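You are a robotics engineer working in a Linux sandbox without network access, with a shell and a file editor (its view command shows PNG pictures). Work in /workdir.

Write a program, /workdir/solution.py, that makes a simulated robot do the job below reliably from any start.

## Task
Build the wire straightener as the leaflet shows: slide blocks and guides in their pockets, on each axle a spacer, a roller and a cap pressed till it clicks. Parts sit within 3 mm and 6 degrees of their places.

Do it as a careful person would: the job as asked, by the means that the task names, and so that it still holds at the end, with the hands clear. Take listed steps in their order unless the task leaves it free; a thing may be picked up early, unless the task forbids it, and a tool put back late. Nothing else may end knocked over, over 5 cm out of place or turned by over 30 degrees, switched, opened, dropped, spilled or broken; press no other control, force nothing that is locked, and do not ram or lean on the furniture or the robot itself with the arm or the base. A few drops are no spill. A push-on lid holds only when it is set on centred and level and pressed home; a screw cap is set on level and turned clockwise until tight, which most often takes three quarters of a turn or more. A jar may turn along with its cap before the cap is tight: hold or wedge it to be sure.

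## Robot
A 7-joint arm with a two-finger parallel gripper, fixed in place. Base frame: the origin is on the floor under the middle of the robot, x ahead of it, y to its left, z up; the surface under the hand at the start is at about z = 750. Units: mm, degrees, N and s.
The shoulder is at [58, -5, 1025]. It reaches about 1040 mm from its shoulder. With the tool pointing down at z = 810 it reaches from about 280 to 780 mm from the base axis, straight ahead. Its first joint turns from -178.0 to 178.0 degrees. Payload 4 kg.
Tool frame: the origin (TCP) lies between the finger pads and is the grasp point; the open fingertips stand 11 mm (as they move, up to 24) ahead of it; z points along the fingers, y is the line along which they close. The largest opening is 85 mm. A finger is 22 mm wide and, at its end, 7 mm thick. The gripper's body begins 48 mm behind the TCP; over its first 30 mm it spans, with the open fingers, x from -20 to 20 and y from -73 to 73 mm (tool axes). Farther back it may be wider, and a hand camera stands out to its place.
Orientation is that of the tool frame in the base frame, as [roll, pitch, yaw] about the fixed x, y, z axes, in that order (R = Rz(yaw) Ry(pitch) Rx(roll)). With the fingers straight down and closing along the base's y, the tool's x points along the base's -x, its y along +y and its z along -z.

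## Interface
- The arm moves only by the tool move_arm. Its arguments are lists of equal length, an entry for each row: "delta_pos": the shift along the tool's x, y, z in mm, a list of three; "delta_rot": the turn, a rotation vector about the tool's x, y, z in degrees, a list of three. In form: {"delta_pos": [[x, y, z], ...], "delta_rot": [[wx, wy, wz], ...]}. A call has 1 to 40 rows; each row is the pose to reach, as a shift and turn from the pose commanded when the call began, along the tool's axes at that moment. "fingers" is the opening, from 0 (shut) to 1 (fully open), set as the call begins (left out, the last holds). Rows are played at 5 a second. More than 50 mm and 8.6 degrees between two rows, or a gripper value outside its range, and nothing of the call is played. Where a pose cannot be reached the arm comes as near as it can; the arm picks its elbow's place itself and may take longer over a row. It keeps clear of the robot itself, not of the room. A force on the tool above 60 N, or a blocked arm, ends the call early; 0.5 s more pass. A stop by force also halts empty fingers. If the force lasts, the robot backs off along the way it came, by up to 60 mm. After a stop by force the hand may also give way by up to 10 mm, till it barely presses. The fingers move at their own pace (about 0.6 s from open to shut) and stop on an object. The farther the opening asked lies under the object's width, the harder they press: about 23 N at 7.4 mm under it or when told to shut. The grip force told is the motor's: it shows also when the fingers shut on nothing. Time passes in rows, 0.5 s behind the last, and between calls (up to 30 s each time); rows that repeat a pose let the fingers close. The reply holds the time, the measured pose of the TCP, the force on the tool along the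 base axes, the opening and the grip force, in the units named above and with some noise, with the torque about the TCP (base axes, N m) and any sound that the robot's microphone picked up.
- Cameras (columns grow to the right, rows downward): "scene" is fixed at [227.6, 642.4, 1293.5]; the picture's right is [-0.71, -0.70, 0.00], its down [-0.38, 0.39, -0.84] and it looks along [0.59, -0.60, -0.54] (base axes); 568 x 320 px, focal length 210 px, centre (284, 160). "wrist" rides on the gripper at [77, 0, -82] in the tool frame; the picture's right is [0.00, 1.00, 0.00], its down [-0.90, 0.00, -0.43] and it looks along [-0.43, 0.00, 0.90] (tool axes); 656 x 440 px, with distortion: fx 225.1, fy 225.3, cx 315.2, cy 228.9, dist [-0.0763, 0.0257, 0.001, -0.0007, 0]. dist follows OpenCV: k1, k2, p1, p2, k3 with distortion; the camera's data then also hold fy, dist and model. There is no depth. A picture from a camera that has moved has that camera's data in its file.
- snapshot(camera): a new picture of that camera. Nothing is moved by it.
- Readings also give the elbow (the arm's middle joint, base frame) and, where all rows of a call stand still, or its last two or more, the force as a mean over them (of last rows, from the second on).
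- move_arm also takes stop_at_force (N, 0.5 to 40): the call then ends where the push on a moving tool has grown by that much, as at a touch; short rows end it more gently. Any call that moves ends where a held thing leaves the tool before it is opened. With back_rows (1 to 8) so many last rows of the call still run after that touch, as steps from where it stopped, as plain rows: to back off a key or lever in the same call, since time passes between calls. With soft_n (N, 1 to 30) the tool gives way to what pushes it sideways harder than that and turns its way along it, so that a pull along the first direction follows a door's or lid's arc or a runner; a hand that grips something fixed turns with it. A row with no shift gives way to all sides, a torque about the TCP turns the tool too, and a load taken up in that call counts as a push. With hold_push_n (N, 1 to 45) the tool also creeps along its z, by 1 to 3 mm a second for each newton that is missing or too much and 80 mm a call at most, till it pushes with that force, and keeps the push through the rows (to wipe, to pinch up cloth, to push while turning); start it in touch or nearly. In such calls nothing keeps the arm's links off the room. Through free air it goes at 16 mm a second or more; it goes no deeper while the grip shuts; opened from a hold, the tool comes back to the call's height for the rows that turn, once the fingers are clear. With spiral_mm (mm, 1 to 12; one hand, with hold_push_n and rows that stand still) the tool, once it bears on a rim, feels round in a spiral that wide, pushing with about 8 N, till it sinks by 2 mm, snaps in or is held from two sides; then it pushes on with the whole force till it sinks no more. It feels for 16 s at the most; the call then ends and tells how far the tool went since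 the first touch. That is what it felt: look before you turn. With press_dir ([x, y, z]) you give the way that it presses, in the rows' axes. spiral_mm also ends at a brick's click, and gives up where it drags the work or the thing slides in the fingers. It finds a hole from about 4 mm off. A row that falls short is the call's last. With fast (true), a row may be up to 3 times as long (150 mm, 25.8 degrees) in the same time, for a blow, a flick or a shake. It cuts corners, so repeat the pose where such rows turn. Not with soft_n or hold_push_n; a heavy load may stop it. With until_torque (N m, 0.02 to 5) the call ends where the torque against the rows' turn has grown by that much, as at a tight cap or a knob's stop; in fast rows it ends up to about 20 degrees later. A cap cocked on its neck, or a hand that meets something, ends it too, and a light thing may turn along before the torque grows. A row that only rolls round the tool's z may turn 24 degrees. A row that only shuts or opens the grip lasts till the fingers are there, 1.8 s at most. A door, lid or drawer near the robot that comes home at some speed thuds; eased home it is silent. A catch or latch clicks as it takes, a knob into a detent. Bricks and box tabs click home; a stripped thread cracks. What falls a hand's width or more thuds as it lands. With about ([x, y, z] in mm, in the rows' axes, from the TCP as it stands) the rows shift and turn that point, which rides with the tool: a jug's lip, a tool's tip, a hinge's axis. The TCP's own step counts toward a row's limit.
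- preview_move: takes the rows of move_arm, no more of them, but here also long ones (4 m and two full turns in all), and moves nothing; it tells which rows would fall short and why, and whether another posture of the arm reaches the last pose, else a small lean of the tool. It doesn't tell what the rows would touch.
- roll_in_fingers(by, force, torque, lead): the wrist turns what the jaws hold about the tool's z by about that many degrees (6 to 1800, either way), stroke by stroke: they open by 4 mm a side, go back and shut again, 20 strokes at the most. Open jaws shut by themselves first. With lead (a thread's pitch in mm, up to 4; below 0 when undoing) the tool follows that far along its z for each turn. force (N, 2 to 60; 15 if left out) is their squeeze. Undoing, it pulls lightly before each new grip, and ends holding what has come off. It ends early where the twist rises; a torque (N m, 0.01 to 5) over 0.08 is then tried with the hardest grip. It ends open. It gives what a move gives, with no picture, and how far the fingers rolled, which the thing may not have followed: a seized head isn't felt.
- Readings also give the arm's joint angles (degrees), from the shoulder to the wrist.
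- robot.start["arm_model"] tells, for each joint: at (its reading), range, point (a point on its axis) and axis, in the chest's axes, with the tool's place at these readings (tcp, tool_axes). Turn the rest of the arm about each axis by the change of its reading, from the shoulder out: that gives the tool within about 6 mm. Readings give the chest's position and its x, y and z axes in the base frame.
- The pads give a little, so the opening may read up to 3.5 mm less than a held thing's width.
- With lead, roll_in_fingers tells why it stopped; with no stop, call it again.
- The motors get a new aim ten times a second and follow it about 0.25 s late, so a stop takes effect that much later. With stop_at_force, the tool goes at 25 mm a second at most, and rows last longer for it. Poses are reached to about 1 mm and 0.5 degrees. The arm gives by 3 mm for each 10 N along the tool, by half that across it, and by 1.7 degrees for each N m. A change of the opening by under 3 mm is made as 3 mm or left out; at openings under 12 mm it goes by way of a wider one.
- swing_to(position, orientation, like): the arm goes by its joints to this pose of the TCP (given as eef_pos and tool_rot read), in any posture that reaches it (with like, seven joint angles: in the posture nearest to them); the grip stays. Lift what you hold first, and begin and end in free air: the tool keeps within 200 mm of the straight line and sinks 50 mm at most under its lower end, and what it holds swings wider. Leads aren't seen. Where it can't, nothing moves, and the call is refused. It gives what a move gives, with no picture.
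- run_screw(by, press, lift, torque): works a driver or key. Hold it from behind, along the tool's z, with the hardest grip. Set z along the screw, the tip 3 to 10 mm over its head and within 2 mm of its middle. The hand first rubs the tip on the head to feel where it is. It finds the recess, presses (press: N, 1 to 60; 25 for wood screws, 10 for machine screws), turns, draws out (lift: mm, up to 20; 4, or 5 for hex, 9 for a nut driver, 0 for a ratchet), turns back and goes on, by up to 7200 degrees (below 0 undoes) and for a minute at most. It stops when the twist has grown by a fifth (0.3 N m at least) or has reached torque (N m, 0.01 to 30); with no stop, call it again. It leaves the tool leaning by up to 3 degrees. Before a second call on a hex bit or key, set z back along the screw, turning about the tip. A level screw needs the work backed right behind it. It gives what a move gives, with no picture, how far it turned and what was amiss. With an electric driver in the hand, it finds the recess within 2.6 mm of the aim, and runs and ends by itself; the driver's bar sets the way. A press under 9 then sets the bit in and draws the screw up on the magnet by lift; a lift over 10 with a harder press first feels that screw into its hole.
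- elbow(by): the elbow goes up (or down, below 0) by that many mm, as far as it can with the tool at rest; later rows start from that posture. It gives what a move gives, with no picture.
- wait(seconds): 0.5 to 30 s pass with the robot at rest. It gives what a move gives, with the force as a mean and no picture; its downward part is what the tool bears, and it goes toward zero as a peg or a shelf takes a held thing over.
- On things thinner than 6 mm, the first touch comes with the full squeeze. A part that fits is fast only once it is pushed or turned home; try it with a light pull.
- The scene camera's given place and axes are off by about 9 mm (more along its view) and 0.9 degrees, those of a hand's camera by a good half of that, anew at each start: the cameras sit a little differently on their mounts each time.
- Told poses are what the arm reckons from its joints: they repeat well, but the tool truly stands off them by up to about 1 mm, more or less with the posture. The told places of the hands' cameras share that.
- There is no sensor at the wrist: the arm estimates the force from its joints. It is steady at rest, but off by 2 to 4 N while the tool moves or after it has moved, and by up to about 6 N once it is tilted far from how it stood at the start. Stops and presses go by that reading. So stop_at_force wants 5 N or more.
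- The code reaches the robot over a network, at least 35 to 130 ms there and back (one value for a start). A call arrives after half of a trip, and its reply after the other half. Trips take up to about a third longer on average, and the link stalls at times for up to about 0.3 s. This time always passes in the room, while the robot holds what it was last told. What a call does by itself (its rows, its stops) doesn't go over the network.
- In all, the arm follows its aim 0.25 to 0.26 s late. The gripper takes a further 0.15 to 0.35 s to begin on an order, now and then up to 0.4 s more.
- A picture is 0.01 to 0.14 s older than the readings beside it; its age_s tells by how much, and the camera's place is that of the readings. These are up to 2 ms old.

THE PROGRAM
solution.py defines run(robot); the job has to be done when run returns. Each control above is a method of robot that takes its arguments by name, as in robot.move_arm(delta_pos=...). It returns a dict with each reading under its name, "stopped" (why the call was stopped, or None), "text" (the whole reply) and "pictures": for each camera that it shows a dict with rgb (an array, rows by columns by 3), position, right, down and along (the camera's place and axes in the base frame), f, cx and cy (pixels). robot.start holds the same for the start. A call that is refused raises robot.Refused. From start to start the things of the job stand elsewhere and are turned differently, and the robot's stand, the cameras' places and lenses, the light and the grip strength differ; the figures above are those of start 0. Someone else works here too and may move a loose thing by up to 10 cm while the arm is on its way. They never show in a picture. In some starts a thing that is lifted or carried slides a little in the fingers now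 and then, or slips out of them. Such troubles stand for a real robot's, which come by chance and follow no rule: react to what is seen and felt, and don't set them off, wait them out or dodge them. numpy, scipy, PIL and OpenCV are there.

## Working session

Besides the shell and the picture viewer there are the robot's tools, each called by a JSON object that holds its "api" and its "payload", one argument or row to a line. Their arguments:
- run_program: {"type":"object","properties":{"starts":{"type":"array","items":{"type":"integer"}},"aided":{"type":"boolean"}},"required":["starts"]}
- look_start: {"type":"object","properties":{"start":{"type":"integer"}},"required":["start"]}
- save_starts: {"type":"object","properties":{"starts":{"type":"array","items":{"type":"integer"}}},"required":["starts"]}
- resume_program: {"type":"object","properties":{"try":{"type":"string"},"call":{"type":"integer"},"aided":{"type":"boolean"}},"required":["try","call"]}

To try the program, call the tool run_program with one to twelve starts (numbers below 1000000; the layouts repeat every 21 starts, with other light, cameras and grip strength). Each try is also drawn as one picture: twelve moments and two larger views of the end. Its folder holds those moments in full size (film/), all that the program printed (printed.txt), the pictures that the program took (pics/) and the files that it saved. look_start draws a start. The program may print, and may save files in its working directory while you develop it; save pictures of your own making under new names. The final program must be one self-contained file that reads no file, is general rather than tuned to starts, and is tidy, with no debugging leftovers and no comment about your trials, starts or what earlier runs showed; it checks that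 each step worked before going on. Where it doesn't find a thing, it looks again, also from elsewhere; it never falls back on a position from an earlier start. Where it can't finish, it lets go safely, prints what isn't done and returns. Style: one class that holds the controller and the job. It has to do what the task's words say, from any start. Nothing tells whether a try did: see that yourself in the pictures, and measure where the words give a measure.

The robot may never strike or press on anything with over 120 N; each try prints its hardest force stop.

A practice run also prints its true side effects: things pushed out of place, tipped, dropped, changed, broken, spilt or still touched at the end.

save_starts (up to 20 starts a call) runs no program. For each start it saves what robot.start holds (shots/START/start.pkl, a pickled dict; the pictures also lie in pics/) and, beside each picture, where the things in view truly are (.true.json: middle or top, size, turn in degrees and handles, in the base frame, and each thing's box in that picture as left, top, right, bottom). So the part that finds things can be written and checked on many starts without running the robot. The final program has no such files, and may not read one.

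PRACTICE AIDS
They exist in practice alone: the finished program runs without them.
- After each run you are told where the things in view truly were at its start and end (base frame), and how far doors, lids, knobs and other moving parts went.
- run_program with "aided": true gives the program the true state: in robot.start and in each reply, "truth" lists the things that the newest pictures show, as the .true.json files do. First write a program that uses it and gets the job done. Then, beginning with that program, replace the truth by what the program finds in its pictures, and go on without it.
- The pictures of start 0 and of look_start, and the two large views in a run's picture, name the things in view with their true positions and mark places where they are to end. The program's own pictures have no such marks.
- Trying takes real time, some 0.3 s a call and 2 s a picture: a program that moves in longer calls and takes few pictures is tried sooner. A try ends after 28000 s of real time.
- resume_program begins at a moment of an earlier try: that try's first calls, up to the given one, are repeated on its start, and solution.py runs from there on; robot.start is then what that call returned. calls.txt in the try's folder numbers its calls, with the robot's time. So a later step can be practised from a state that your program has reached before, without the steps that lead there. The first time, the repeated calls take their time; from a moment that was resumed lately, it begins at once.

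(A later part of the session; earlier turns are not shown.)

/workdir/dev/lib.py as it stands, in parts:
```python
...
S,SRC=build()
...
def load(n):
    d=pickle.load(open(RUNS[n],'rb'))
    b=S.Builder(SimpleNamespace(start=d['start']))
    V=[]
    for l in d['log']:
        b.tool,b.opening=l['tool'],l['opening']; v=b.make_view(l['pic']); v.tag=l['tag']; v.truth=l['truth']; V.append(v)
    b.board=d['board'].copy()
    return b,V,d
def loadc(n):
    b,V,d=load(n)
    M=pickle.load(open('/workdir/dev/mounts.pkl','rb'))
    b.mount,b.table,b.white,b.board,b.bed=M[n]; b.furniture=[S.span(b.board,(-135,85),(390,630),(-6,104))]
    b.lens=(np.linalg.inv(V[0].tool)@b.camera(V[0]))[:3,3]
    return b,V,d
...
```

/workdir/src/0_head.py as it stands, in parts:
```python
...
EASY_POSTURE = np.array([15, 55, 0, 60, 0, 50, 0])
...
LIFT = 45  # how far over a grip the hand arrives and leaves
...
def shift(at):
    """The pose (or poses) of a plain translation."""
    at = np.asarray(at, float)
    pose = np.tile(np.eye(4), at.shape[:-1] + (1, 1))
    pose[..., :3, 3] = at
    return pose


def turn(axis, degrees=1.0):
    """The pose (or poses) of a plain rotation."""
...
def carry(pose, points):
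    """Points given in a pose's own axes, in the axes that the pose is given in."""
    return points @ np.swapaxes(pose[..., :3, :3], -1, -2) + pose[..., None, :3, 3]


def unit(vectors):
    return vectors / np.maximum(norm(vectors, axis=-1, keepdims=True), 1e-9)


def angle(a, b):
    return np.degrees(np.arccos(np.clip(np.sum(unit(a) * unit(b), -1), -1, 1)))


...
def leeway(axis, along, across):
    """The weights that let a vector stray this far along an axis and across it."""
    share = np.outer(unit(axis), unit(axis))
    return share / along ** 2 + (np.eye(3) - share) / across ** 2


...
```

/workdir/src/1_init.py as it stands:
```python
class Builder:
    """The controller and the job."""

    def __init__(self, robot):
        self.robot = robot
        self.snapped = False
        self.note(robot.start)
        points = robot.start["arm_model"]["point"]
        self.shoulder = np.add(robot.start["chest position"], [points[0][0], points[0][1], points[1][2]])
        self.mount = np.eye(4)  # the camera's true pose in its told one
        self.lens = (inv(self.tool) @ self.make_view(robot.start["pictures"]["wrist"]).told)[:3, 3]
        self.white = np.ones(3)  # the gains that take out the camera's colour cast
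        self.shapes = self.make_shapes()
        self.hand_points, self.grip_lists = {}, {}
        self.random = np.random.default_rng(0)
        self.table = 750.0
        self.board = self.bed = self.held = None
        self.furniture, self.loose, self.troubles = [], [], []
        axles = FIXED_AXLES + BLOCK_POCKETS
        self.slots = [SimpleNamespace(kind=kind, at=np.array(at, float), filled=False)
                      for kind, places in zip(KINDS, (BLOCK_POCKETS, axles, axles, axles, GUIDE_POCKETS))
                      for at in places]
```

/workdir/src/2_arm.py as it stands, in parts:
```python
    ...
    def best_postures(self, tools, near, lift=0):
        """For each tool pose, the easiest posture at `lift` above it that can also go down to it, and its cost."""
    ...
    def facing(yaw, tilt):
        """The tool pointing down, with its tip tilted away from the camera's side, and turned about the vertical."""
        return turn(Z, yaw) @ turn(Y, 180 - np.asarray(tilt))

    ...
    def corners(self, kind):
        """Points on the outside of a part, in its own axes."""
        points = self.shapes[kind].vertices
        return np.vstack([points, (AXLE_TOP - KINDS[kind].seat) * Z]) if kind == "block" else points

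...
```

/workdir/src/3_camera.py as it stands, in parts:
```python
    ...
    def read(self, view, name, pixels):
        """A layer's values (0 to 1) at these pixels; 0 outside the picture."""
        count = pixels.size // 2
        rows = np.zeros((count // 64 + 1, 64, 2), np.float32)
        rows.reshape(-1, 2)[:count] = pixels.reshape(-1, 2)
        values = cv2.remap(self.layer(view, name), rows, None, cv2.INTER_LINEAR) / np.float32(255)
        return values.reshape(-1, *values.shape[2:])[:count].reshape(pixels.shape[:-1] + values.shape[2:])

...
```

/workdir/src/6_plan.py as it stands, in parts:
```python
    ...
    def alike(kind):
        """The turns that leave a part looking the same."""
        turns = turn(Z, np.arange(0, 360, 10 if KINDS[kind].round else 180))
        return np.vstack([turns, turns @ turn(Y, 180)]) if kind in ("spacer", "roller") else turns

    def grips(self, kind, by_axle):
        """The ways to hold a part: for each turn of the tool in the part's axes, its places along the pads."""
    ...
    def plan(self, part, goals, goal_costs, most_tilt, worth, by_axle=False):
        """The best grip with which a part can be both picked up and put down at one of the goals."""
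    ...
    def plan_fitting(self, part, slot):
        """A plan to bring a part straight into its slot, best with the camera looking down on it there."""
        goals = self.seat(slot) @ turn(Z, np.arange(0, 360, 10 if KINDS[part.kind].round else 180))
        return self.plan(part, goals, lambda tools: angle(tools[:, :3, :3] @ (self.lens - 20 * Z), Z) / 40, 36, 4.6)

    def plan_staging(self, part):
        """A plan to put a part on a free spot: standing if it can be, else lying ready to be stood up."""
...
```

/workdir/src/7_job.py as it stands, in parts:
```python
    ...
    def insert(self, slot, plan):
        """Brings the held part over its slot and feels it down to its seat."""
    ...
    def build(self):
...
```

```bash
cd /workdir && cat src/6_plan.py src/7_job.py
```

```text
    # ---------------------------------------------------------------- planning grips

    @staticmethod
    def alike(kind):
        """The turns that leave a part looking the same."""
        turns = turn(Z, np.arange(0, 360, 10 if KINDS[kind].round else 180))
        return np.vstack([turns, turns @ turn(Y, 180)]) if kind in ("spacer", "roller") else turns

    def grips(self, kind, by_axle):
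        """The ways to hold a part: for each turn of the tool in the part's axes, its places along the pads."""
        if (kind, by_axle) in self.grip_lists:
            return self.grip_lists[kind, by_axle]
        spec, found = KINDS[kind], []
        own = self.part_solids(kind, np.eye(4))
        if by_axle:
            sides = [(own[1].pose @ turn(Z, yaw), 2 * own[1].half, 1.0) for yaw in range(0, 180, 15)]
        else:
            sides = [(np.eye(4), spec.size, 0.0)] + [(turn(Z, 90), spec.size, 0.2)] * (not spec.round)
            sides += [(turn(X, 90), spec.size, 0.5)] * (kind != "block")
        for (side, size, penalty), tilt in product(sides, np.arange(-180, 180, 10 if by_axle else 5)):
            long, width, high = size if by_axle else abs(np.array(size) @ side[:3, :3]).round()
            on_line = by_axle or (spec.round and side[2, 2] > 0.5)
            face = grid([0] if on_line else np.arange(0.5 - long / 2, long / 2), [0], np.arange(0.5 - high / 2, high / 2))
            if spec.round and not on_line:
                face = face[norm(face, axis=1) < long / 2]
            lean = turn(Y, 180 - tilt)
            face = face @ lean[:3, :3]
            places = grid(np.arange(-12, 13, 3), [0], face[:, 2].min() + np.arange(4, 22, 1.25))
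            beside = face - places[:, None]
            covered = np.sum((abs(beside[..., 0]) < PAD_HALF_WIDTH - 2.5) & (beside[..., 2] < 0), 1)
            hold = covered if on_line else np.sqrt(covered) * 0.7
            tools = side @ lean @ shift(places - np.interp(width, *FINGER_REACH) * Z)
            costs = penalty + 10 / np.clip(hold, 1, 13) + (places[:, 0] / 14) ** 2 + 0.004 * places[:, 2]
            good = (hold > 3) & (self.hand_gaps(tools, width + 6, own, True) > 2.4)
            if good.any():
                found.append(SimpleNamespace(tools=tools[good], costs=costs[good], width=width, tilt=tilt))
        self.grip_lists[kind, by_axle] = found
        return found

    def room(self, tools, width, solids, own):
        """The widest extra opening, and the cost of the tightness, with which the hand can come down to a tool pose."""
        fixed, parts = solids
        way = shift(np.outer([0, 10, 25, LIFT], Z)) @ tools
        for extra, penalty in ((14, 0), (9, 0.3), (5, 0.9)):
            gaps = [min(self.hand_gaps(way, opening, group).min() for opening in (width, width + extra))
                    for group in (fixed, parts)]
            if min(gaps) > 0.9 and self.hand_gaps(way, width + extra, own).min() > 1.9:
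                return extra, penalty + max(5 - gaps[1], 0) * 0.25
        return 0, np.inf

    def plan(self, part, goals, goal_costs, most_tilt, worth, by_axle=False):
        """The best grip with which a part can be both picked up and put down at one of the goals."""
        poses = part.pose @ self.alike(part.kind), goals
        solids = self.fixtures(), self.part_bodies(part)
        options = []
        for grip in self.grips(part.kind, by_axle):
            middle, ends = grip.tools[grip.costs.argmin()], []
            for tools, limit in zip((poses[0] @ middle, goals @ middle), (62, most_tilt)):
                tilts = angle(tools[:, :3, 2], -Z)
                ends.append(np.where(tilts < limit, (tilts / 45) ** 2, np.inf))
            if max(costs.min() for costs in ends) < np.inf:
                for pose, costs in zip(poses, ends):
                    fit = np.isfinite(costs)
                    costs[fit] += self.best_postures(pose[fit] @ middle, EASY_POSTURE, LIFT)[1]
                ends[1] += goal_costs(goals @ middle)
                options.append((grip.costs.min() + ends[0].min() + ends[1].min(), grip, ends))
        best = None
        for bound, grip, ends in sorted(options, key=lambda option: option[0]):
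            if bound >= worth:
                break
            tables, extras = [], [{}, {}]
            for pose, costs in zip(poses, ends):
                fit = np.flatnonzero(costs < worth)
                gaps = self.hand_gaps(pose[fit, None] @ grip.tools, grip.width + 4, solids[0] + solids[1], True)
                tables.append(np.full((len(pose), len(grip.tools)), np.inf))
                tables[-1][fit] = np.where(gaps > 1.1, costs[fit, None] + 0.8 * np.maximum(2 - gaps, 0), np.inf)
            while True:
                totals = grip.costs + tables[0].min(0) + tables[1].min(0)
                place = totals.argmin()
                if totals[place] >= worth:
                    break
                rows = [table[:, place].argmin() for table in tables]
                unchecked = [k for k in (0, 1) if rows[k] not in extras[k]]
                if not unchecked:
                    worth = totals[place]
                    best = SimpleNamespace(start=poses[0][rows[0]], goal=goals[rows[1]], tool=grip.tools[place],
                                           width=grip.width, extras=[extras[k][rows[k]] for k in (0, 1)], cost=worth,
                                           tilt=grip.tilt)
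                    break
                k = unchecked[0]
                pose = poses[k][rows[k]]
                extras[k][rows[k]], cost = self.room(pose @ grip.tools[place], grip.width, solids,
                                                     self.part_solids(part.kind, pose))
                tables[k][rows[k]] += cost
        return best

    def plan_fitting(self, part, slot):
        """A plan to bring a part straight into its slot, best with the camera looking down on it there."""
        goals = self.seat(slot) @ turn(Z, np.arange(0, 360, 10 if KINDS[part.kind].round else 180))
        return self.plan(part, goals, lambda tools: angle(tools[:, :3, :3] @ (self.lens - 20 * Z), Z) / 40, 36, 4.6)

    def plan_staging(self, part):
        """A plan to put a part on a free spot: standing if it can be, else lying ready to be stood up."""
        spec = KINDS[part.kind]
        points = carry(self.board, grid(np.arange(-135, 20, 15), np.arange(-285, 286, 15), [BOARD_SIZE[2] / 2]))
        free = self.gaps(points[:, None] + 8 * Z, self.part_bodies(part) + [solid(self.bed, BED_SIZE), *self.furniture], 90)
        costs = abs(norm((points - self.shoulder)[:, :2], axis=1) - 520) / 6 - free + norm(points - self.bed[:3, 3], axis=1) / 20
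        spots = []
        for _ in range(3):
            spots.append(points[costs.argmin()])
            costs[norm(points - spots[-1], axis=1) < 70] = np.inf
        spins = turn(Z, np.arange(0, 360, 30 if spec.round else 90))
        rests = [np.eye(4)[None]] + [turn(Y, spec.rights * share) @ spins for share in (0.5, 1) if spec.rights]
        rests += [turn(Y, 90) @ spins] + [turn(Y, 180)[None]] * (part.kind != "block")
        for by_axle, turns in product((False, True)[:1 + (part.kind == "block")], rests):
            turns = shift(np.outer(-carry(turns, self.corners(part.kind))[..., 2].min(1), Z)) @ turns
            goals = (shift(spots)[:, None, None] @ turn(Z, np.arange(0, 360, 20))[:, None] @ turns).reshape(-1, 4, 4)
            ready = (angle(goals[:, :3, 2], self.shoulder - goals[:, :3, 3]) / 90) ** 2 * (abs(goals[:, 2, 2]) < 0.5)
            plan = self.plan(part, goals, lambda tools: ready, 56, 9.0, by_axle)
            if plan:
                return plan
        return None

    # ---------------------------------------------------------------- handling parts

    def arrive(self, tool):
        """Swings to just above a tool pose."""
        joints, costs = self.best_postures(tool[None], (self.joints + EASY_POSTURE) / 2, LIFT)
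        if not np.isfinite(costs[0]) or not self.travel(shift(LIFT * Z) @ tool, joints[0]):
            raise RuntimeError("there is no way there")

    def rise(self, by, **options):
        return self.move(shift(by * Z) @ self.tool, **options)

    def check_hold(self):
        if self.opening < self.held.width - 3.5:
            raise RuntimeError(f"the {self.held.kind} slipped out of the fingers")

    def pick(self, part, plan):
        """Makes sure from above that the part is still there, grips it and lifts it."""
        self.fingers(plan.width + plan.extras[0])
        self.arrive(plan.start @ plan.tool)
        pose, misfit = self.fit(part.kind, plan.start, [self.look()], self.obstacles(part), NEARBY)
        if misfit > max(0.5, part.misfit + 0.25) or norm(pose[:3, 3] - plan.start[:3, 3]) > 4:
            raise RuntimeError(f"the {part.kind} isn't where it was")
        tool = pose @ plan.tool
        self.move(shift(20 * Z) @ tool, step=12, stop_at_force=12)
        if not self.settle(tool, step=4, stop_at_force=8) and self.tool[2, 3] > tool[2, 3] + 2.5:
            raise RuntimeError(f"the fingers met something over the {part.kind}")
        self.fingers(0)
        if not -3.5 < self.opening - plan.width < 3:
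            self.fingers(plan.width + plan.extras[0])
            raise RuntimeError(f"the grip on the {part.kind} is wrong")
        grip = inv(plan.tool)
        grip[[0, 2], 3] = (inv(self.tool) @ pose)[[0, 2], 3]
        self.held = SimpleNamespace(kind=part.kind, grip=grip, width=plan.width)
        self.loose = [other for other in self.loose if other is not part]
        self.rise(LIFT, step=15)
        self.check_hold()

    def let_go(self, extra):
        """Takes the load off the arm, opens the fingers and draws them up and away."""
        if self.force[2] > 6:
            self.rise(0.15 * self.force[2])
        self.fingers(self.held.width + extra)
        self.held = None
        self.rise(LIFT, step=12, stop_at_force=15)

    def see_held(self, view):
        """Finds how the part sits in the fingers; tells how far it has slid."""
        start = self.tool @ self.held.grip
        sight, closing = start[:3, 3] - self.camera(view)[:3, 3], self.tool[:3, 1]
        pose, misfit = self.fit(self.held.kind, start, [view], [], (leeway(sight, 0.3, 5), leeway(closing, 0.7, 0.3)))
        if misfit > 0.45 or norm(pose[:3, 3] - start[:3, 3]) > 2:
            freedom = leeway(sight, 3, 10), leeway(closing, 15, 0.5)
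            pose, misfit = min((self.fit(self.held.kind, shift(self.tool[:3, :3] @ slid) @ start, [view], [], freedom)
                                for slid in grid([-4, 0, 4], [0], [0, 5, 10])), key=lambda found: found[1])
        if misfit > 0.7:
            raise RuntimeError(f"the {self.held.kind} can't be made out in the fingers")
        self.held.grip = inv(self.tool) @ pose

    def set_down(self, plan):
        """Puts the held part on its free spot."""
        self.arrive(plan.goal @ inv(self.held.grip))
        self.check_hold()
        tool = plan.goal @ inv(self.held.grip)
        self.move(shift(12 * Z) @ tool, step=12, stop_at_force=10)
        self.move(shift(-3 * Z) @ tool, step=1.5, stop_at_force=6)
        kind = self.held.kind
        self.let_go(plan.extras[1])
        self.loose.append(SimpleNamespace(kind=kind, pose=plan.goal, misfit=0, sure=True))

    def aim(self, goal, height):
        """Holds the part this high over its seat, by a picture of both; gives the seat's pose as seen from there."""
        self.move(shift(height * Z) @ goal @ inv(self.held.grip), step=10, rest=2, stop_at_force=10)
        self.check_hold()
        view = self.look()
        self.see_held(view)
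        hiders = self.bed_fittings() + self.part_bodies() + self.part_solids(self.held.kind, self.tool @ self.held.grip)
        bed, misfit = self.fit("bed", self.bed, [view], hiders, NEARBY)
        if misfit > 0.6 or norm(bed[:3, 3] - self.bed[:3, 3]) > 5:
            self.bed_moved = True
            raise RuntimeError("the bed isn't where it was")
        return bed @ inv(self.bed) @ goal

    def insert(self, slot, plan):
        """Brings the held part over its slot and feels it down to its seat."""
        entry = KINDS[slot.kind].entry

        def height():
            return (self.tool @ self.held.grip)[2, 3] - seat[2, 3]

        self.arrive(plan.goal @ inv(self.held.grip))
        self.check_hold()
        offsets = np.vstack([np.zeros((2, 3)), circle(1.5, 0, 6), circle(3, 0, 9)])
        for attempt, offset in enumerate(offsets):
            if attempt in (0, 1, 8):
                seat = self.aim(plan.goal, entry + 7)
            self.settle(shift(offset + (entry + 4) * Z) @ seat @ inv(self.held.grip), stop_at_force=8)
            self.rise(-height() - 2.5, step=2, stop_at_force=8)
            self.check_hold()
            if height() < entry - 4.5:
                break
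            self.rise(5)
        else:
            raise RuntimeError(f"the {slot.kind} won't go in")
        self.snapped = False
        for force in (14, 20, 26):
            if self.snapped if slot.kind == "cap" else height() < 1.2:
                break
            self.rise(-height() - force / 3, step=1, stop_at_force=force)
        self.check_hold()
        home = self.snapped if slot.kind == "cap" else height() < 3
        self.let_go(plan.extras[1])
        slot.filled = True
        if not home:
            raise RuntimeError(f"the {slot.kind} didn't go home")
        if not self.is_seated(slot, [self.look()]):
            slot.filled = False
            raise RuntimeError(f"the {slot.kind} doesn't sit in its place")

    def is_seated(self, slot, views):
        seat = self.seat(slot)
        pose, misfit = self.fit(slot.kind, seat, views, self.obstacles(slot), NEARBY)
        return misfit < 0.7 and norm(pose[:3, 3] - seat[:3, 3]) < 3

    # ---------------------------------------------------------------- the job

    def choose(self, kind):
        """The loose part of a kind that promises the least trouble, as seen from close by."""
        def effort(part):
            failures = sum(norm(part.pose[:2, 3] - place[:2]) < 25 for place in self.troubles)
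            return failures + part.misfit + 0.3 * (part.pose[2, 2] < 0.9) + norm(part.pose[:3, 3] - self.shoulder) / 2000

        if not any(part.kind == kind for part in self.loose):
            self.survey(False)
        part = min((part for part in self.loose if part.kind == kind), key=effort, default=None)
        if part is None:
            raise RuntimeError(f"no {kind} can be found")
        self.focus = part.pose[:3, 3]
        part = self.examine(part)
        if part is None:
            raise RuntimeError(f"the {kind} isn't where it was")
        return part

    def step(self, slot):
        """Fits a part into the slot, or else brings one into a better place for that."""
        part = self.choose(slot.kind)
        plan = self.plan_fitting(part, slot)
        if plan:
            self.pick(part, plan)
            self.insert(slot, plan)
            return
        neighbours = [other for other in self.loose if norm(other.pose[:3, 3] - part.pose[:3, 3]) < 70]
        for other in sorted(neighbours, key=lambda other: norm(other.pose[:3, 3] - part.pose[:3, 3])):
            plan = self.plan_staging(other)
            if plan:
                self.pick(other, plan)
                self.set_down(plan)
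                return
        raise RuntimeError(f"there is no way to grip the {slot.kind}")

    def recover(self):
        """Frees the hand after a setback, and looks again where it happened."""
        place = self.tool[:3, 3]
        self.troubles.append(self.focus)
        if self.held and self.opening < self.held.width - 3.5:
            self.held = None
            self.fingers(40)
        else:
            place = self.focus
        if self.tool[2, 3] < self.table + 110:
            self.rise(30, step=10, stop_at_force=15)
        if self.held:
            part = SimpleNamespace(kind=self.held.kind, pose=self.tool @ self.held.grip)
            self.set_down(self.plan_staging(part))
        self.search(place)

    def build(self):
        self.survey(True)
        for slot in self.slots:
            for _ in range(8):
                if slot.filled:
                    break
                try:
                    self.step(slot)
                except RuntimeError as setback:
                    print(f"setback: {setback}")
                    self.recover()
        for slot in self.slots:
            if not slot.filled:
                print(f"not done: the {slot.kind} at {slot.at}")


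def run(robot):
    Builder(robot).build()
```

```bash
cd /workdir && cat dev/lib.py dev/t_plan.py dev/t_scan.py; ls dev runs | head -80
```

```text
import sys, glob, pickle, numpy as np, cv2
from types import SimpleNamespace
def build(extra=''):
    src=''.join(open(f).read() for f in sorted(glob.glob('/workdir/src/[0-9]_*.py')))
    ns={'__name__':'sol'}; exec(compile(src+extra,'/workdir/solution.py','exec'),ns); return SimpleNamespace(**ns),src
S,SRC=build()
RUNS={int(f.split('start')[1].split('/')[0]):f for f in sorted(glob.glob('/workdir/runs/00[78]_start*/data.pkl'))}
def load(n):
    d=pickle.load(open(RUNS[n],'rb'))
    b=S.Builder(SimpleNamespace(start=d['start']))
    V=[]
    for l in d['log']:
        b.tool,b.opening=l['tool'],l['opening']; v=b.make_view(l['pic']); v.tag=l['tag']; v.truth=l['truth']; V.append(v)
    b.board=d['board'].copy()
    return b,V,d
def loadc(n):
    b,V,d=load(n)
    M=pickle.load(open('/workdir/dev/mounts.pkl','rb'))
    b.mount,b.table,b.white,b.board,b.bed=M[n]; b.furniture=[S.span(b.board,(-135,85),(390,630),(-6,104))]
    b.lens=(np.linalg.inv(V[0].tool)@b.camera(V[0]))[:3,3]
    return b,V,d
def crop(b,v,p,r=40,size=200):
    c=b.project(v,np.array(p,float)); dist=np.linalg.norm(b.camera(v)[:3,3]-p); k=size/(2*r*225/dist)
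    M=np.array([[k,0,size/2-k*c[0]],[0,k,size/2-k*c[1]]])
    return cv2.warpAffine(np.clip(v.rgb,0,255).astype(np.uint8),M,(size,size),flags=cv2.INTER_CUBIC),M
def sheet(ims,cols,out):
    ims=list(ims)
    while len(ims)%cols: ims.append(ims[0]*0)
    cv2.imwrite(out,np.vstack([np.hstack(ims[i:i+cols]) for i in range(0,len(ims),cols)])[...,::-1])
def draw(b,v,name,pose,r=40,size=240,hiders=(),at=None):
    im,M=crop(b,v,pose[:3,3] if at is None else at,r,size); im=im.copy()
    a,ac,off,clear,px=b.edges(v,name,pose,2,list(hiders)+b.fingers_in(v))
    for p,q,c in zip(b.project(v,a),b.project(v,a+ac*off[:,None]),clear):
        p=M@np.r_[p,1]; q=M@np.r_[q,1]
        if c>.3: cv2.line(im,tuple(p.round().astype(int)),tuple(q.round().astype(int)),(255,0,255),1)
        cv2.circle(im,tuple(p.round().astype(int)),1,(0,255,0) if c>.5 else (255,0,0),-1)
    return im
def kind_of(t):
    k=[k for k in S.KINDS if k in t['name']]; return k[0] if k else None
def centre_of(p):
    return p.pose[:3,3]+(p.pose[:3,2]*15.5 if p.kind=='block' else 0)
def err(p,t,off):
    c=np.array(t['centre'])+off
    if p.kind=='block':
        d=min((p.pose[:3,3]+s*15.5*p.pose[:3,2]-c for s in(1,-1)),key=np.linalg.norm)
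    else: d=p.pose[:3,3]-c
    tilt=S.angle(p.pose[:3,2],S.Z); tilt=min(tilt,180-tilt); tt=min(t['tilt'],180-t['tilt'])
    dy=0
    if not S.KINDS[p.kind].round and not t['tilt']: dy=(np.degrees(np.arctan2(p.pose[1,1],p.pose[0,1]))-t['yaw']+90)%180-90
    return d,tilt-tt,dy
class Fake:
    """kinematic stand-in: swing_to/move_arm go exactly where asked"""
    class Refused(Exception): pass
    def __init__(s,start): s.start=start; s.log=[]; s.r={k:start[k] for k in ('eef_pos','tool_rot','joint angles','grip_width','wrist_force')}; s.r['stopped']=None
    def swing_to(s,position,orientation,like):
        s.log.append(np.abs(np.array(like)-s.r['joint angles']).max()); s.r.update({'eef_pos':position,'tool_rot':orientation,'joint angles':like}); return s.r
import sys; sys.path.insert(0,'/workdir/dev')
from lib import *
import time,os
for n in ([int(a) for a in sys.argv[1:]] or sorted(RUNS)):
    b,V,d=loadc(n)
    f=f'/tmp/looseb{n}.pkl'
    if not os.path.exists(f):
        b.scan([v for v in V if v.tag=='survey'],b.board[:3,3]+[-50,-30,0],(250,480))
        groups={}
        for v in V:
            if v.tag[0]=='close': groups.setdefault(v.tag,[]).append(v)
        for tag,vs in groups.items():
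            if n!=8: b.scan(vs[:3],np.array(tag[2]),(50,50))
        pickle.dump(b.loose,open(f,'wb'))
    b.loose=[p for p in pickle.load(open(f,'rb')) if p.score>.19]
    b.furniture=[S.span(b.board,(-135,85),(398,630),(-6,104)),S.span(b.board,(210,600),(-900,-60),(-20,600)),S.span(b.board@S.shift([212,0,-6])@S.turn(S.Y,15),(0,300),(-100,900),(-50,600))]
    out=[]; t0=time.time()
    for slot in b.slots:
        c=[p for p in b.loose if p.kind==slot.kind]
        if not c: continue
        p=min(c,key=lambda p:np.linalg.norm(p.pose[:3,3]-b.shoulder)); t=time.time()
        pl=b.plan_fitting(p,slot); tilt=S.angle(p.pose[:3,2],S.Z)
        if pl: pass
        else:
            pl=b.plan_staging(p)
            out.append(f"\n   [{p.kind} {p.pose[:3,3].round()} t{tilt:.0f} sure{p.sure:d} -> "+(f"{S.angle(pl.goal[:3,2],S.Z):.0f} grip{pl.tilt} w{pl.width:.0f} c{pl.cost:.1f} {pl.extras}" if pl else 'NONE')+f" {time.time()-t:.1f}s")
            if pl:
                p.pose=pl.goal; pl=b.plan_fitting(p,slot); out.append(f"then {pl.tilt}/{pl.cost:.1f}]" if pl else 'then none]')
        b.loose.remove(p) if False else None
        b.loose=[q for q in b.loose if q is not p]; slot.filled=True
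    print(n,f'{time.time()-t0:.0f}s',' '.join(out))
import sys; sys.path.insert(0,'/workdir/dev')
from lib import *
import time
G={}
for n in ([int(a) for a in sys.argv[1:]] or sorted(RUNS)):
    b,V,d=loadc(n)
    sv=[v for v in V if v.tag=='survey']
    B=[t for t in d['truth'] if 'kit board' in t['name']][0]['centre']; off=b.board[:3,3]-B+[0,0,3]
    T=[t for t in d['truth'] if kind_of(t)]
    t0=time.time(); b.scan(sv,b.board[:3,3]+[-50,-30,0],(250,480)); t1=time.time()
    def report(parts,lim,pre):
        hit=set()
        for r in parts:
            dist,i=min((np.linalg.norm(err(r,t,off)[0]),i) for i,t in enumerate(T) if kind_of(t)==r.kind); e=err(r,T[i],off)
            if dist<12: hit.add(i)
            if dist>lim or abs(e[1])>lim*2.5 or abs(e[2])>lim*1.6: print(f"   {pre} {r.kind} {r.pose[:3,3].round()} t{T[i]['tilt']} e{e[0].round(1)} {e[1]:.0f} {e[2]:.0f} m{r.misfit:.2f} f{r.tilt} s{r.score:.2f}")
            elif pre=='close': G.setdefault(r.kind,[]).append((r.misfit,dist,abs(e[1]),abs(e[2])))
        return hit
    hit=report(b.loose,6,'survey')
    print(n,len(b.loose),'found',f'{t1-t0:.1f}s','MISSED',[(kind_of(t),t['centre'],t['tilt']) for i,t in enumerate(T) if i not in hit])
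    groups={}
    for v in V:
        if v.tag[0]=='close': groups.setdefault(v.tag,[]).append(v)
    for tag,vs in groups.items():
        c=np.array(tag[2]); b.scan(vs[:3],c,(50,50))
        near=[p for p in b.loose if np.linalg.norm(p.pose[:3,3]-c)<22]
        if not near: print('   lost',tag[1],c,len(vs))
        report(near,2,'close')
    print('   ',len(b.loose),f'{(time.time()-t1)/len(groups):.1f}s each')
for k,g in G.items(): print(k,len(g),np.percentile(g,[50,90,100],axis=0).T.round(2).tolist())
dev:
__pycache__
ba.py
bedm.py
bedm2.py
collect_tail.py
fing.py
geo.py
lib.py
mini.py
mounts.pkl
sheet.py
t_plan.py
t_scan.py
t_show.py

runs:
002_start0
003_start0
004_start0
005_start0
006_start0
007_start1
007_start5
008_start10
008_start11
008_start12
008_start13
008_start14
008_start15
008_start17
008_start2
008_start3
008_start6
008_start7
008_start8
```

```bash
cd /workdir && export OMP_NUM_THREADS=1 OPENBLAS_NUM_THREADS=1 && python - <<'E'
p='src/0_head.py'
s=open(p).read()
add='''# How far a fitted shape may shift (mm) and turn (degrees) from its first guess.
RESTING = leeway(Z, 0.5, 20), leeway(Z, 40, 0.3)
NEARBY = leeway(Z, 0.5, 3), leeway(Z, 3, 0.3)
FREE = leeway(Z, 20, 20), leeway(Z, 40, 40)


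'''
print(repr(s[-200:]))
if 'class Builder' in s:
    s=s.replace('class Builder:',add+'class Builder:')
else:
    s=s+add
open(p,'w').write(s)
E
tail -12 src/0_head.py; head -5 src/1_init.py; for f in src/*.py; do tail -c1 $f | xxd | head -1; done
(python dev/t_plan.py 1 2 3 5 6 7 8 > /tmp/p1.txt 2>&1 &  python dev/t_plan.py 10 11 12 13 14 15 17 > /tmp/p2.txt 2>&1; wait); cat /tmp/p1.txt /tmp/p2.txt
```

```text
'loat) / 2, cylinder=cylinder)\n\n\ndef span(pose, x, y, z):\n    """The box that fills these ranges of a pose\'s axes."""\n    return solid(pose @ shift(np.mean([x, y, z], 1)), np.ptp([x, y, z], axis=1))\n\n\n'

def span(pose, x, y, z):
    """The box that fills these ranges of a pose's axes."""
    return solid(pose @ shift(np.mean([x, y, z], 1)), np.ptp([x, y, z], axis=1))


# How far a fitted shape may shift (mm) and turn (degrees) from its first guess.
RESTING = leeway(Z, 0.5, 20), leeway(Z, 40, 0.3)
NEARBY = leeway(Z, 0.5, 3), leeway(Z, 3, 0.3)
FREE = leeway(Z, 20, 20), leeway(Z, 40, 40)


class Builder:
    """The controller and the job."""

    def __init__(self, robot):
        self.robot = robot
1 8s 
   [spacer [ 626. -109.  759.] t90 sure1 -> 15 grip35 w18 c4.7 [14, 14] 2.6s then -25/3.0] 
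   [roller [820. 598. 756.] t0 sure1 -> 0 grip-50 w32 c5.2 [14, 14] 0.1s then 0/2.5]
2 8s 
   [spacer [ 807. -204.  756.] t0 sure1 -> 0 grip15 w18 c2.8 [14, 14] 0.8s then -5/3.3] 
   [guide [ 592. -161.  760.] t90 sure0 -> 90 grip-180 w45 c2.6 [14, 14] 0.9s then none]
3 7s 
   [block [788. 431. 760.] t0 sure1 -> 0 grip-50 w32 c5.6 [14, 14] 0.3s then -5/2.2] 
   [cap [826. -70. 757.] t0 sure1 -> 0 grip20 w16 c2.9 [14, 14] 0.9s then -5/2.6]
5 7s 
   [block [774. 433. 764.] t90 sure1 -> 90 grip-135 w32 c5.1 [14, 14] 0.3s then none]
6 7s 
   [cap [502. 272. 758.] t90 sure1 -> 24 grip-75 w16 c4.6 [14, 14] 4.0s then -25/3.2]
7 11s 
   [spacer [ 730. -259.  757.] t0 sure1 -> 0 grip20 w18 c5.2 [9, 14] 1.3s then -5/3.4] 
   [spacer [818. -25. 760.] t52 sure1 -> 30 grip65 w18 c3.8 [14, 14] 1.9s then -15/3.9]
8 7s 
   [roller [554. 418. 761.] t46 sure1 -> 0 grip45 w32 c3.9 [14, 14] 0.7s then -5/2.1]
10 7s 
   [block [513. 526. 763.] t90 sure1 -> 90 grip90 w32 c1.9 [14, 14] 0.2s then none] 
   [roller [663. 520. 763.] t34 sure1 -> 0 grip-45 w32 c3.6 [14, 14] 0.2s then 0/2.6]
11 8s 
   [cap [824. -61. 756.] t0 sure1 -> 0 grip20 w16 c2.8 [14, 14] 0.8s then -5/2.7] 
   [guide [ 640. -184.  758.] t90 sure1 -> 90 grip95 w22 c2.0 [14, 14] 0.3s then none]
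12 7s 
   [block [723. 470. 766.] t28 sure1 -> 0 grip-45 w32 c3.5 [14, 14] 0.2s then -5/2.3] 
   [roller [518. 467. 761.] t44 sure1 -> 0 grip40 w32 c3.4 [14, 14] 0.4s then -5/2.2]
13 4s 
14 9s 
   [spacer [ 605. -155.  759.] t90 sure1 -> 15 grip35 w18 c4.8 [14, 14] 2.6s then -25/2.9]
15 7s 
   [cap [ 644. -227.  757.] t180 sure1 -> 180 grip-180 w16 c1.2 [14, 14] 0.6s then none]
17 10s 
   [block [714. 573. 765.] t36 sure1 -> 0 grip-50 w8 c4.4 [14, 14] 1.3s then -5/2.5] 
   [cap [431. 200. 758.] t90 sure1 -> 12 grip40 w16 c4.5 [14, 14] 2.9s then -15/3.0]bash: xxd: command not found
bash: xxd: command not found
bash: xxd: command not found
bash: xxd: command not found
bash: xxd: command not found
bash: xxd: command not found
bash: xxd: command not found
bash: xxd: command not found
```

```bash
cd /workdir && export OMP_NUM_THREADS=1 OPENBLAS_NUM_THREADS=1 && python - <<'E'
p='src/6_plan.py'
s=open(p).read()
s=s.replace('''        rests += [turn(Y, 90) @ spins] + [turn(Y, 180)[None]] * (part.kind != "block")
''','''        rests += [turn(Y, tilt) @ spins for tilt in ((90, 102, 112, 180) if part.kind == "cap" else (90,))]
''')
open(p,'w').write(s)
p='dev/t_plan.py'
s=open(p).read()
a=s.index("        if pl: pass"); b=s.index("        b.loose.remove(p) if")
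s=s[:a]+'''        k=0
        while not pl and k<4:
            k+=1; t=time.time()
            pl=b.plan_staging(p); tilt=S.angle(p.pose[:3,2],S.Z)
            out.append(f"\\n   [{p.kind} {p.pose[:3,3].round()} t{tilt:.0f} -> "+(f"{S.angle(pl.goal[:3,2],S.Z):.0f} grip{pl.tilt} w{pl.width:.0f} c{pl.cost:.1f} {pl.extras}" if pl else 'NONE')+f" {time.time()-t:.1f}s")
            if not pl: break
            p.pose=pl.goal.copy(); ax=p.pose[:3,2]; ti=S.angle(ax,S.Z); want=round(ti/90)*90
            if abs(want-ti)>1:
                R=S.turn(S.unit(np.cross(S.Z,ax)),want-ti); p.pose[:3,:3]=R[:3,:3]@p.pose[:3,:3]
                p.pose[2,3]+=b.table+12-S.carry(p.pose,b.corners(p.kind))[:,2].min()
            pl=b.plan_fitting(p,slot); out.append(f"then {pl.tilt}/{pl.cost:.1f}]" if pl else 'then none]')
'''+s[b:]
open(p,'w').write(s)
E
(python dev/t_plan.py  2  5  13 > /tmp/p1.txt 2>&1 &  python dev/t_plan.py 10 11 15 > /tmp/p2.txt 2>&1; wait); cat /tmp/p1.txt /tmp/p2.txt
```

```text
2 9s 
   [spacer [ 807. -204.  756.] t0 -> 0 grip15 w18 c2.8 [14, 14] 0.4s then -5/3.3] 
   [guide [ 592. -161.  760.] t90 -> 90 grip-180 w45 c2.6 [14, 14] 0.7s then none] 
   [guide [559. 150. 771.] t90 -> 90 grip95 w22 c1.5 [14, 14] 0.3s then none] 
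   [guide [559. 150. 771.] t90 -> 90 grip95 w22 c1.5 [14, 14] 0.3s then none] 
   [guide [559. 150. 771.] t90 -> 90 grip95 w22 c1.5 [14, 14] 0.3s then none]
5 7s 
   [block [774. 433. 764.] t90 -> 90 grip-135 w32 c5.1 [14, 14] 0.3s then none] 
   [block [561. 336. 776.] t90 -> 0 grip-40 w32 c4.3 [14, 14] 0.2s then -5/2.4]
13 4s 
10 8s 
   [block [513. 526. 763.] t90 -> 90 grip90 w32 c1.9 [14, 14] 0.2s then none] 
   [block [619. 165. 775.] t90 -> 10 grip-65 w32 c4.7 [14, 14] 0.2s then -5/2.3] 
   [roller [663. 520. 763.] t34 -> 0 grip-45 w32 c3.6 [14, 14] 0.2s then 0/2.6]
11 8s 
   [cap [824. -61. 756.] t0 -> 0 grip20 w16 c2.8 [14, 14] 0.4s then -5/2.7] 
   [guide [ 640. -184.  758.] t90 -> 90 grip95 w22 c2.0 [14, 14] 0.2s then none] 
   [guide [531. 225. 769.] t90 -> 90 grip95 w22 c1.5 [14, 14] 0.2s then none] 
   [guide [531. 225. 769.] t90 -> 90 grip95 w22 c1.5 [14, 14] 0.2s then none] 
   [guide [531. 225. 769.] t90 -> 90 grip95 w22 c1.5 [14, 14] 0.2s then none]
15 9s 
   [cap [ 644. -227.  757.] t180 -> 102 grip125 w16 c4.5 [14, 14] 1.2s then none] 
   [cap [558. 160. 770.] t90 -> 24 grip70 w16 c3.6 [14, 14] 1.2s then -5/2.7]
```

```bash
cd /workdir && export OMP_NUM_THREADS=1 OPENBLAS_NUM_THREADS=1 && cat > /tmp/dbg.py <<'E'
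import sys; sys.path.insert(0,'/workdir/dev')
from lib import *
np.set_printoptions(suppress=True,precision=2)
n=11
b,V,d=loadc(n)
b.loose=[p for p in pickle.load(open(f'/tmp/looseb{n}.pkl','rb')) if p.score>.19 and p.kind=='guide']
p=[p for p in b.loose if abs(p.pose[2,2])<.5][0]
pl=b.plan_staging(p); p.pose=pl.goal; print(p.pose)
for g in b.grips('guide',False):
    if g.width==22:
        t=p.pose@b.alike('guide')@g.tools[g.costs.argmin()]
        u=S.shift([531,225,762+22.5])@S.turn(S.Z,np.arange(0,360,20))@g.tools[g.costs.argmin()]
        a=S.angle(t[:,:3,2],-S.Z); c=S.angle(u[:,:3,2],-S.Z)
        if a.min()<62 and c.min()<56: print(g.tilt,len(g.tools),a,c.min(),b.best_postures(t,S.EASY_POSTURE,45)[1],b.best_postures(u,S.EASY_POSTURE,45)[1].min())
E
python /tmp/dbg.py
```

```text
[[ -0.34  -0.    -0.94 560.44]
 [  0.94   0.    -0.34 134.94]
 [  0.    -1.     0.   769.35]
 [  0.     0.     0.     1.  ]]
-55 95 [145.  35.] 54.999999999999964 [inf inf] 0.7463573158546591
-50 93 [140.  40.] 49.99999999999998 [inf inf] 0.7345828879492046
-45 96 [135.  45.] 45.0 [inf inf] 0.7163076390234858
-40 96 [130.  50.] 39.99999999999999 [inf inf] 0.6886354790009409
-35 100 [125.  55.] 34.99999999999998 [inf inf] 0.6298465745115105
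-30 103 [120.  60.] 29.999999999999993 [inf inf] 0.5530427240858296
30 103 [ 60. 120.] 29.999999999999993 [inf inf] 0.20416587257244603
35 100 [ 55. 125.] 34.99999999999998 [inf inf] 0.23105252660322592
40 96 [ 50. 130.] 40.00000000000001 [inf inf] 0.2372105001499918
45 96 [ 45. 135.] 45.00000000000001 [inf inf] 0.25910785850505214
50 93 [ 40. 140.] 50.0 [inf inf] 0.2601873746545114
55 95 [ 35. 145.] 54.99999999999998 [inf inf] 0.28869699135019017
```

```bash
cd /workdir && export OMP_NUM_THREADS=1 OPENBLAS_NUM_THREADS=1 && python - <<'E'
p='src/6_plan.py'
s=open(p).read()
old=s[s.index("            ready = (angle"):s.index("            plan = self.plan(part, goals, lambda tools: ready")]
s=s.replace(old,'''            ready = np.zeros(len(goals))
            if abs(goals[0, 2, 2]) < 0.5:
                lifting = shift(goals[:, :3, 3]) @ self.facing(np.degrees(np.arctan2(*goals[:, 1::-1, 2].T)), -50)
                for tools in (lifting, lifting @ turn(Z, 180)):
                    ready += np.minimum(self.best_postures(tools, EASY_POSTURE, LIFT)[1], 3)
''')
open(p,'w').write(s)
E
(python dev/t_plan.py  2  5  > /tmp/p1.txt 2>&1 &  python dev/t_plan.py 10 11 15 > /tmp/p2.txt 2>&1; wait); cat /tmp/p1.txt /tmp/p2.txt
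```

```text
2 9s 
   [spacer [ 807. -204.  756.] t0 -> 0 grip15 w18 c2.8 [14, 14] 0.4s then -5/3.3] 
   [guide [ 592. -161.  760.] t90 -> 90 grip5 w45 c3.3 [14, 14] 0.6s then none] 
   [guide [559. 150. 771.] t90 -> 0 grip45 w22 c4.4 [14, 14] 0.1s then -15/2.1]
5 7s 
   [block [774. 433. 764.] t90 -> 90 grip-135 w32 c5.4 [14, 14] 0.2s then none] 
   [block [636. 321. 776.] t90 -> 0 grip40 w32 c4.3 [14, 14] 0.2s then -5/2.4]
10 8s 
   [block [513. 526. 763.] t90 -> 90 grip-105 w32 c2.9 [14, 14] 0.3s then none] 
   [block [529. 240. 775.] t90 -> 0 grip-45 w32 c4.2 [14, 14] 0.2s then -5/2.3] 
   [roller [663. 520. 763.] t34 -> 0 grip-45 w32 c3.6 [14, 14] 0.2s then 0/2.6]
11 7s 
   [cap [824. -61. 756.] t0 -> 0 grip20 w16 c2.8 [14, 14] 0.4s then -5/2.7] 
   [guide [ 640. -184.  758.] t90 -> 90 grip-85 w22 c2.8 [14, 14] 0.3s then none] 
   [guide [560. 135. 769.] t90 -> 0 grip45 w22 c4.4 [14, 14] 0.1s then -15/2.0]
15 9s 
   [cap [ 644. -227.  757.] t180 -> 102 grip125 w16 c5.5 [14, 14] 1.0s then none] 
   [cap [558. 160. 770.] t90 -> 12 grip40 w16 c4.3 [14, 14] 2.0s then -5/2.8]
```

```bash
cd /workdir && python - <<'E'
p='src/1_init.py'
s=open(p).read()
s=s.replace("        self.board = self.bed = self.held = None\n","        self.board = self.bed = self.held = self.focus = None\n")
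open(p,'w').write(s)
E
cat > dev/tail.py <<'E'


# ---- development wrapper
import time as _time, traceback as _tb, pickle as _pk
np.set_printoptions(suppress=True, precision=1, linewidth=200)
_LOG = open("log.txt", "w", buffering=1)


class _Robot:
    def __init__(self, robot):
        self._r, self.start, self.Refused = robot, robot.start, robot.Refused
        self.calls, self.time, self.truth, self.pics = 0, robot.start.get("time_s", 0), robot.start.get("truth"), 0

    def __getattr__(self, name):
        def call(**kw):
            r = getattr(self._r, name)(**kw)
            self.calls += 1
            self.time = r.get("time_s", self.time)
            if r.get("truth"):
                self.truth = r["truth"]
            if name == "snapshot":
                self.pics += 1
            elif name != "swing_to" or r["stopped"]:
                o = {k: v for k, v in kw.items() if k not in ("delta_pos", "delta_rot")}
                d = np.array(kw.get("delta_pos", [[0, 0, 0]])[-1])
                _LOG.write(f"        #{self.calls} {name} {d} {o} -> {np.array(r['eef_pos'])} F{np.array(r['wrist_force'])} w{r['grip_width']} {r['stopped'] or ''} {r.get('heard') or ''}\n")
            return r
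        return call


def _short(v):
    if isinstance(v, np.ndarray):
        if v.shape == (4, 4):
            return f"<{v[:3, 3]} z{(v[:3, 2] * 100).round().astype(int)} yaw{np.degrees(np.arctan2(v[1, 1], v[0, 1])):.0f}>"
        return str(v) if v.size < 8 else "arr"
    if isinstance(v, SimpleNamespace):
        return "view" if hasattr(v, "rgb") else "{" + " ".join(f"{k}={_short(x)}" for k, x in vars(v).items() if k not in ("marked",)) + "}"
    if isinstance(v, (list, tuple)):
        return "[" + ", ".join(_short(x) for x in v) + "]" if len(v) < 4 else f"list{len(v)}"
    return f"{v:.2f}" if isinstance(v, float) else str(v)


class Dev(Builder):
    depth = 0

    def say(self, text):
        _LOG.write(f"{self.robot.time:6.1f} #{self.robot.calls} p{self.robot.pics} {' ' * self.depth}{text}\n")

    def look(self):
        view = super().look()
        state = {k: v for k, v in vars(self).items() if k not in ("robot", "shapes", "hand_points", "grip_lists", "last")}
        _pk.dump((view, state, self.robot.truth), open(f"view{self.robot.pics:03d}.pkl", "wb")) if _SAVE else None
        return view

    def fit(self, name, start, views, hiders, freedom, *a, **k):
        pose, misfit = super().fit(name, start, views, hiders, freedom, *a, **k)
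        if not getattr(self, "quiet", 0):
            self.say(f"fit {name} n{len(views)} d{pose[:3, 3] - start[:3, 3]} r{Rotation.from_matrix(pose[:3, :3] @ start[:3, :3].T).as_rotvec(degrees=True)} m{misfit:.2f}")
        return pose, misfit

    def scan(self, *a):
        self.quiet = 1
        super().scan(*a)
        self.quiet = 0


def _wrap(name):
    inner = getattr(Dev, name)

    def method(self, *a, **k):
        self.say(f"> {name} {_short(a) if name in _ARGS else ''}")
        self.depth += 1
        try:
            r = inner(self, *a, **k)
        except RuntimeError as e:
            self.say(f"! {name}: {e}")
            raise
        finally:
            self.depth -= 1
        if r is not None:
            self.say(f"< {name} {_short(r)}")
        if name in ("survey", "search"):
            for p in self.loose:
                self.say("   " + _short(p))
        return r
    setattr(Dev, name, method)


_SAVE = True
_ARGS = ("step", "search", "plan_staging", "examine")
for _n in ("survey step examine search plan_fitting plan_staging pick set_down insert recover is_seated aim inspect "
           "press_home").split():
    if hasattr(Dev, _n):
        _wrap(_n)


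def run(robot):
    t = _time.time()
    dev = Dev(_Robot(robot))
    try:
        dev.build()
    except Exception:
        print(_tb.format_exc()[-900:])
    print(f"sim {dev.robot.time:.0f}s calls {dev.robot.calls} pics {dev.robot.pics} real {_time.time() - t:.0f}s")
E
cat > dev/mk.sh <<'E'
#!/bin/bash
cd /workdir
if [ "$1" = final ]; then cat src/[0-9]_*.py > solution.py; else cat src/[0-9]_*.py dev/tail.py > solution.py; fi
python -m py_compile solution.py && wc -l solution.py
E
chmod +x dev/mk.sh; dev/mk.sh; df -h /workdir | tail -1; du -sh runs
```

```text
1319 solution.py
/dev/vda        252G  2.1G   80G   3% /
700M	runs
```

{"api": "run_program", "payload": {
  "starts": [4],
  "aided": true
}}

```text
start 4: the program ran to its end; ended at 401 s after 273 calls; force stops 0; side effects: roll slide0 is still touched; picture: runs/009_start4/film.png
truly, at the start (base frame, mm): blue slide block middle [535.0, 319.0, 786.0], turned 4.0 degrees; blue slide block middle [482.0, 299.0, 786.0], turned 44.0 degrees; yellow wire guide middle [561.0, -176.0, 784.0], turned 54.0 degrees; yellow wire guide middle [682.0, -249.0, 772.0], turned 115.0 degrees; brass spacer middle [542.0, -55.0, 767.0], turned 67.0 degrees; grooved steel roller middle [620.0, 217.0, 768.0], turned 34.0 degrees; brass spacer middle [713.0, -38.0, 767.0], turned 98.0 degrees; grooved steel roller middle [653.0, 432.0, 768.0], turned 103.0 degrees; brass spacer middle [520.0, 85.0, 767.0], turned -153.0 degrees; grooved steel roller middle [597.0, 433.0, 768.0], turned 168.0 degrees; brass spacer middle [570.0, 105.0, 767.0], turned 105.0 degrees; brass spacer middle [683.0, -194.0, 767.0], turned 151.0 degrees; grooved steel roller middle [527.0, 133.0, 768.0], turned 103.0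 degrees; red axle cap middle [607.0, -275.0, 756.0], turned 109.0 degrees; red axle cap middle [486.0, 34.0, 768.0], turned -31.0 degrees; red axle cap middle [666.0, 199.0, 768.0], turned 153.0 degrees
truly, at the end (base frame, mm): blue slide block middle [711.0, 159.0, 848.0], turned -90.0 degrees; blue slide block middle [721.0, 154.0, 803.0], turned 90.0 degrees; yellow wire guide middle [561.0, -176.0, 784.0], turned 54.0 degrees; yellow wire guide middle [682.0, -249.0, 772.0], turned 115.0 degrees; brass spacer middle [542.0, -55.0, 767.0], turned 66.0 degrees; grooved steel roller middle [620.0, 217.0, 768.0], turned 34.0 degrees; brass spacer middle [713.0, -38.0, 767.0], turned 98.0 degrees; grooved steel roller middle [653.0, 432.0, 768.0], turned 103.0 degrees; grooved steel roller middle [597.0, 433.0, 768.0], turned 168.0 degrees; grooved steel roller middle [662.0, 366.0, 768.0], turned -4.0 degrees; grooved steel roller middle [527.0, 133.0, 768.0], turned 103.0 degrees; red axle cap middle [666.0, 199.0, 768.0], turned 153.0 degrees; red axle cap middle [571.0, 42.0, 768.0], turned 173.0 degrees; straightener bed middle [735.0, 130.0, 793.0], turned -90.0 degrees; straightener kit board middle [635.0, 130.0, 759.0], turned -90.0 degrees; straightener leaflet middle [969.0, 267.0, 883.0], turned -97.0 degrees
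camera calibrated on 681 matches, to 0.15 mm
setback: the block doesn't sit in its place
setback: the block won't go in
setback: the block won't go in
a swing was refused: it found no way there; nothing moved
 insert
    raise RuntimeError(f"the {slot.kind} won't go in")
RuntimeError: the block won't go in

During handling of the above exception, another exception occurred:

Traceback (most recent call last):
  File "solution.py", line 1316, in run
    dev.build()
    ~~~~~~~~~^^
  File "solution.py", line 1208, in build
    self.recover()
    ~~~~~~~~~~~~^^
  File "solution.py", line 1289, in method
    r = inner(self, *a, **k)
  File "solution.py", line 1195, in recover
    self.set_down(self.plan_staging(part))
    ~~~~~~~~~~~~~^^^^^^^^^^^^^^^^^^^^^^^^^
  File "solution.py", line 1289, in method
    r = inner(self, *a, **k)
  File "solution.py", line 1083, in set_down
    self.arrive(plan.goal @ inv(self.held.grip))
    ~~~~~~~~~~~^^^^^^^^^^^^^^^^^^^^^^^^^^^^^^^^^
  File "solution.py", line 1029, in arrive
    raise RuntimeError("there is no way there")
RuntimeError: there is no way there

sim 401s calls 272 pics 34 real 638s
```

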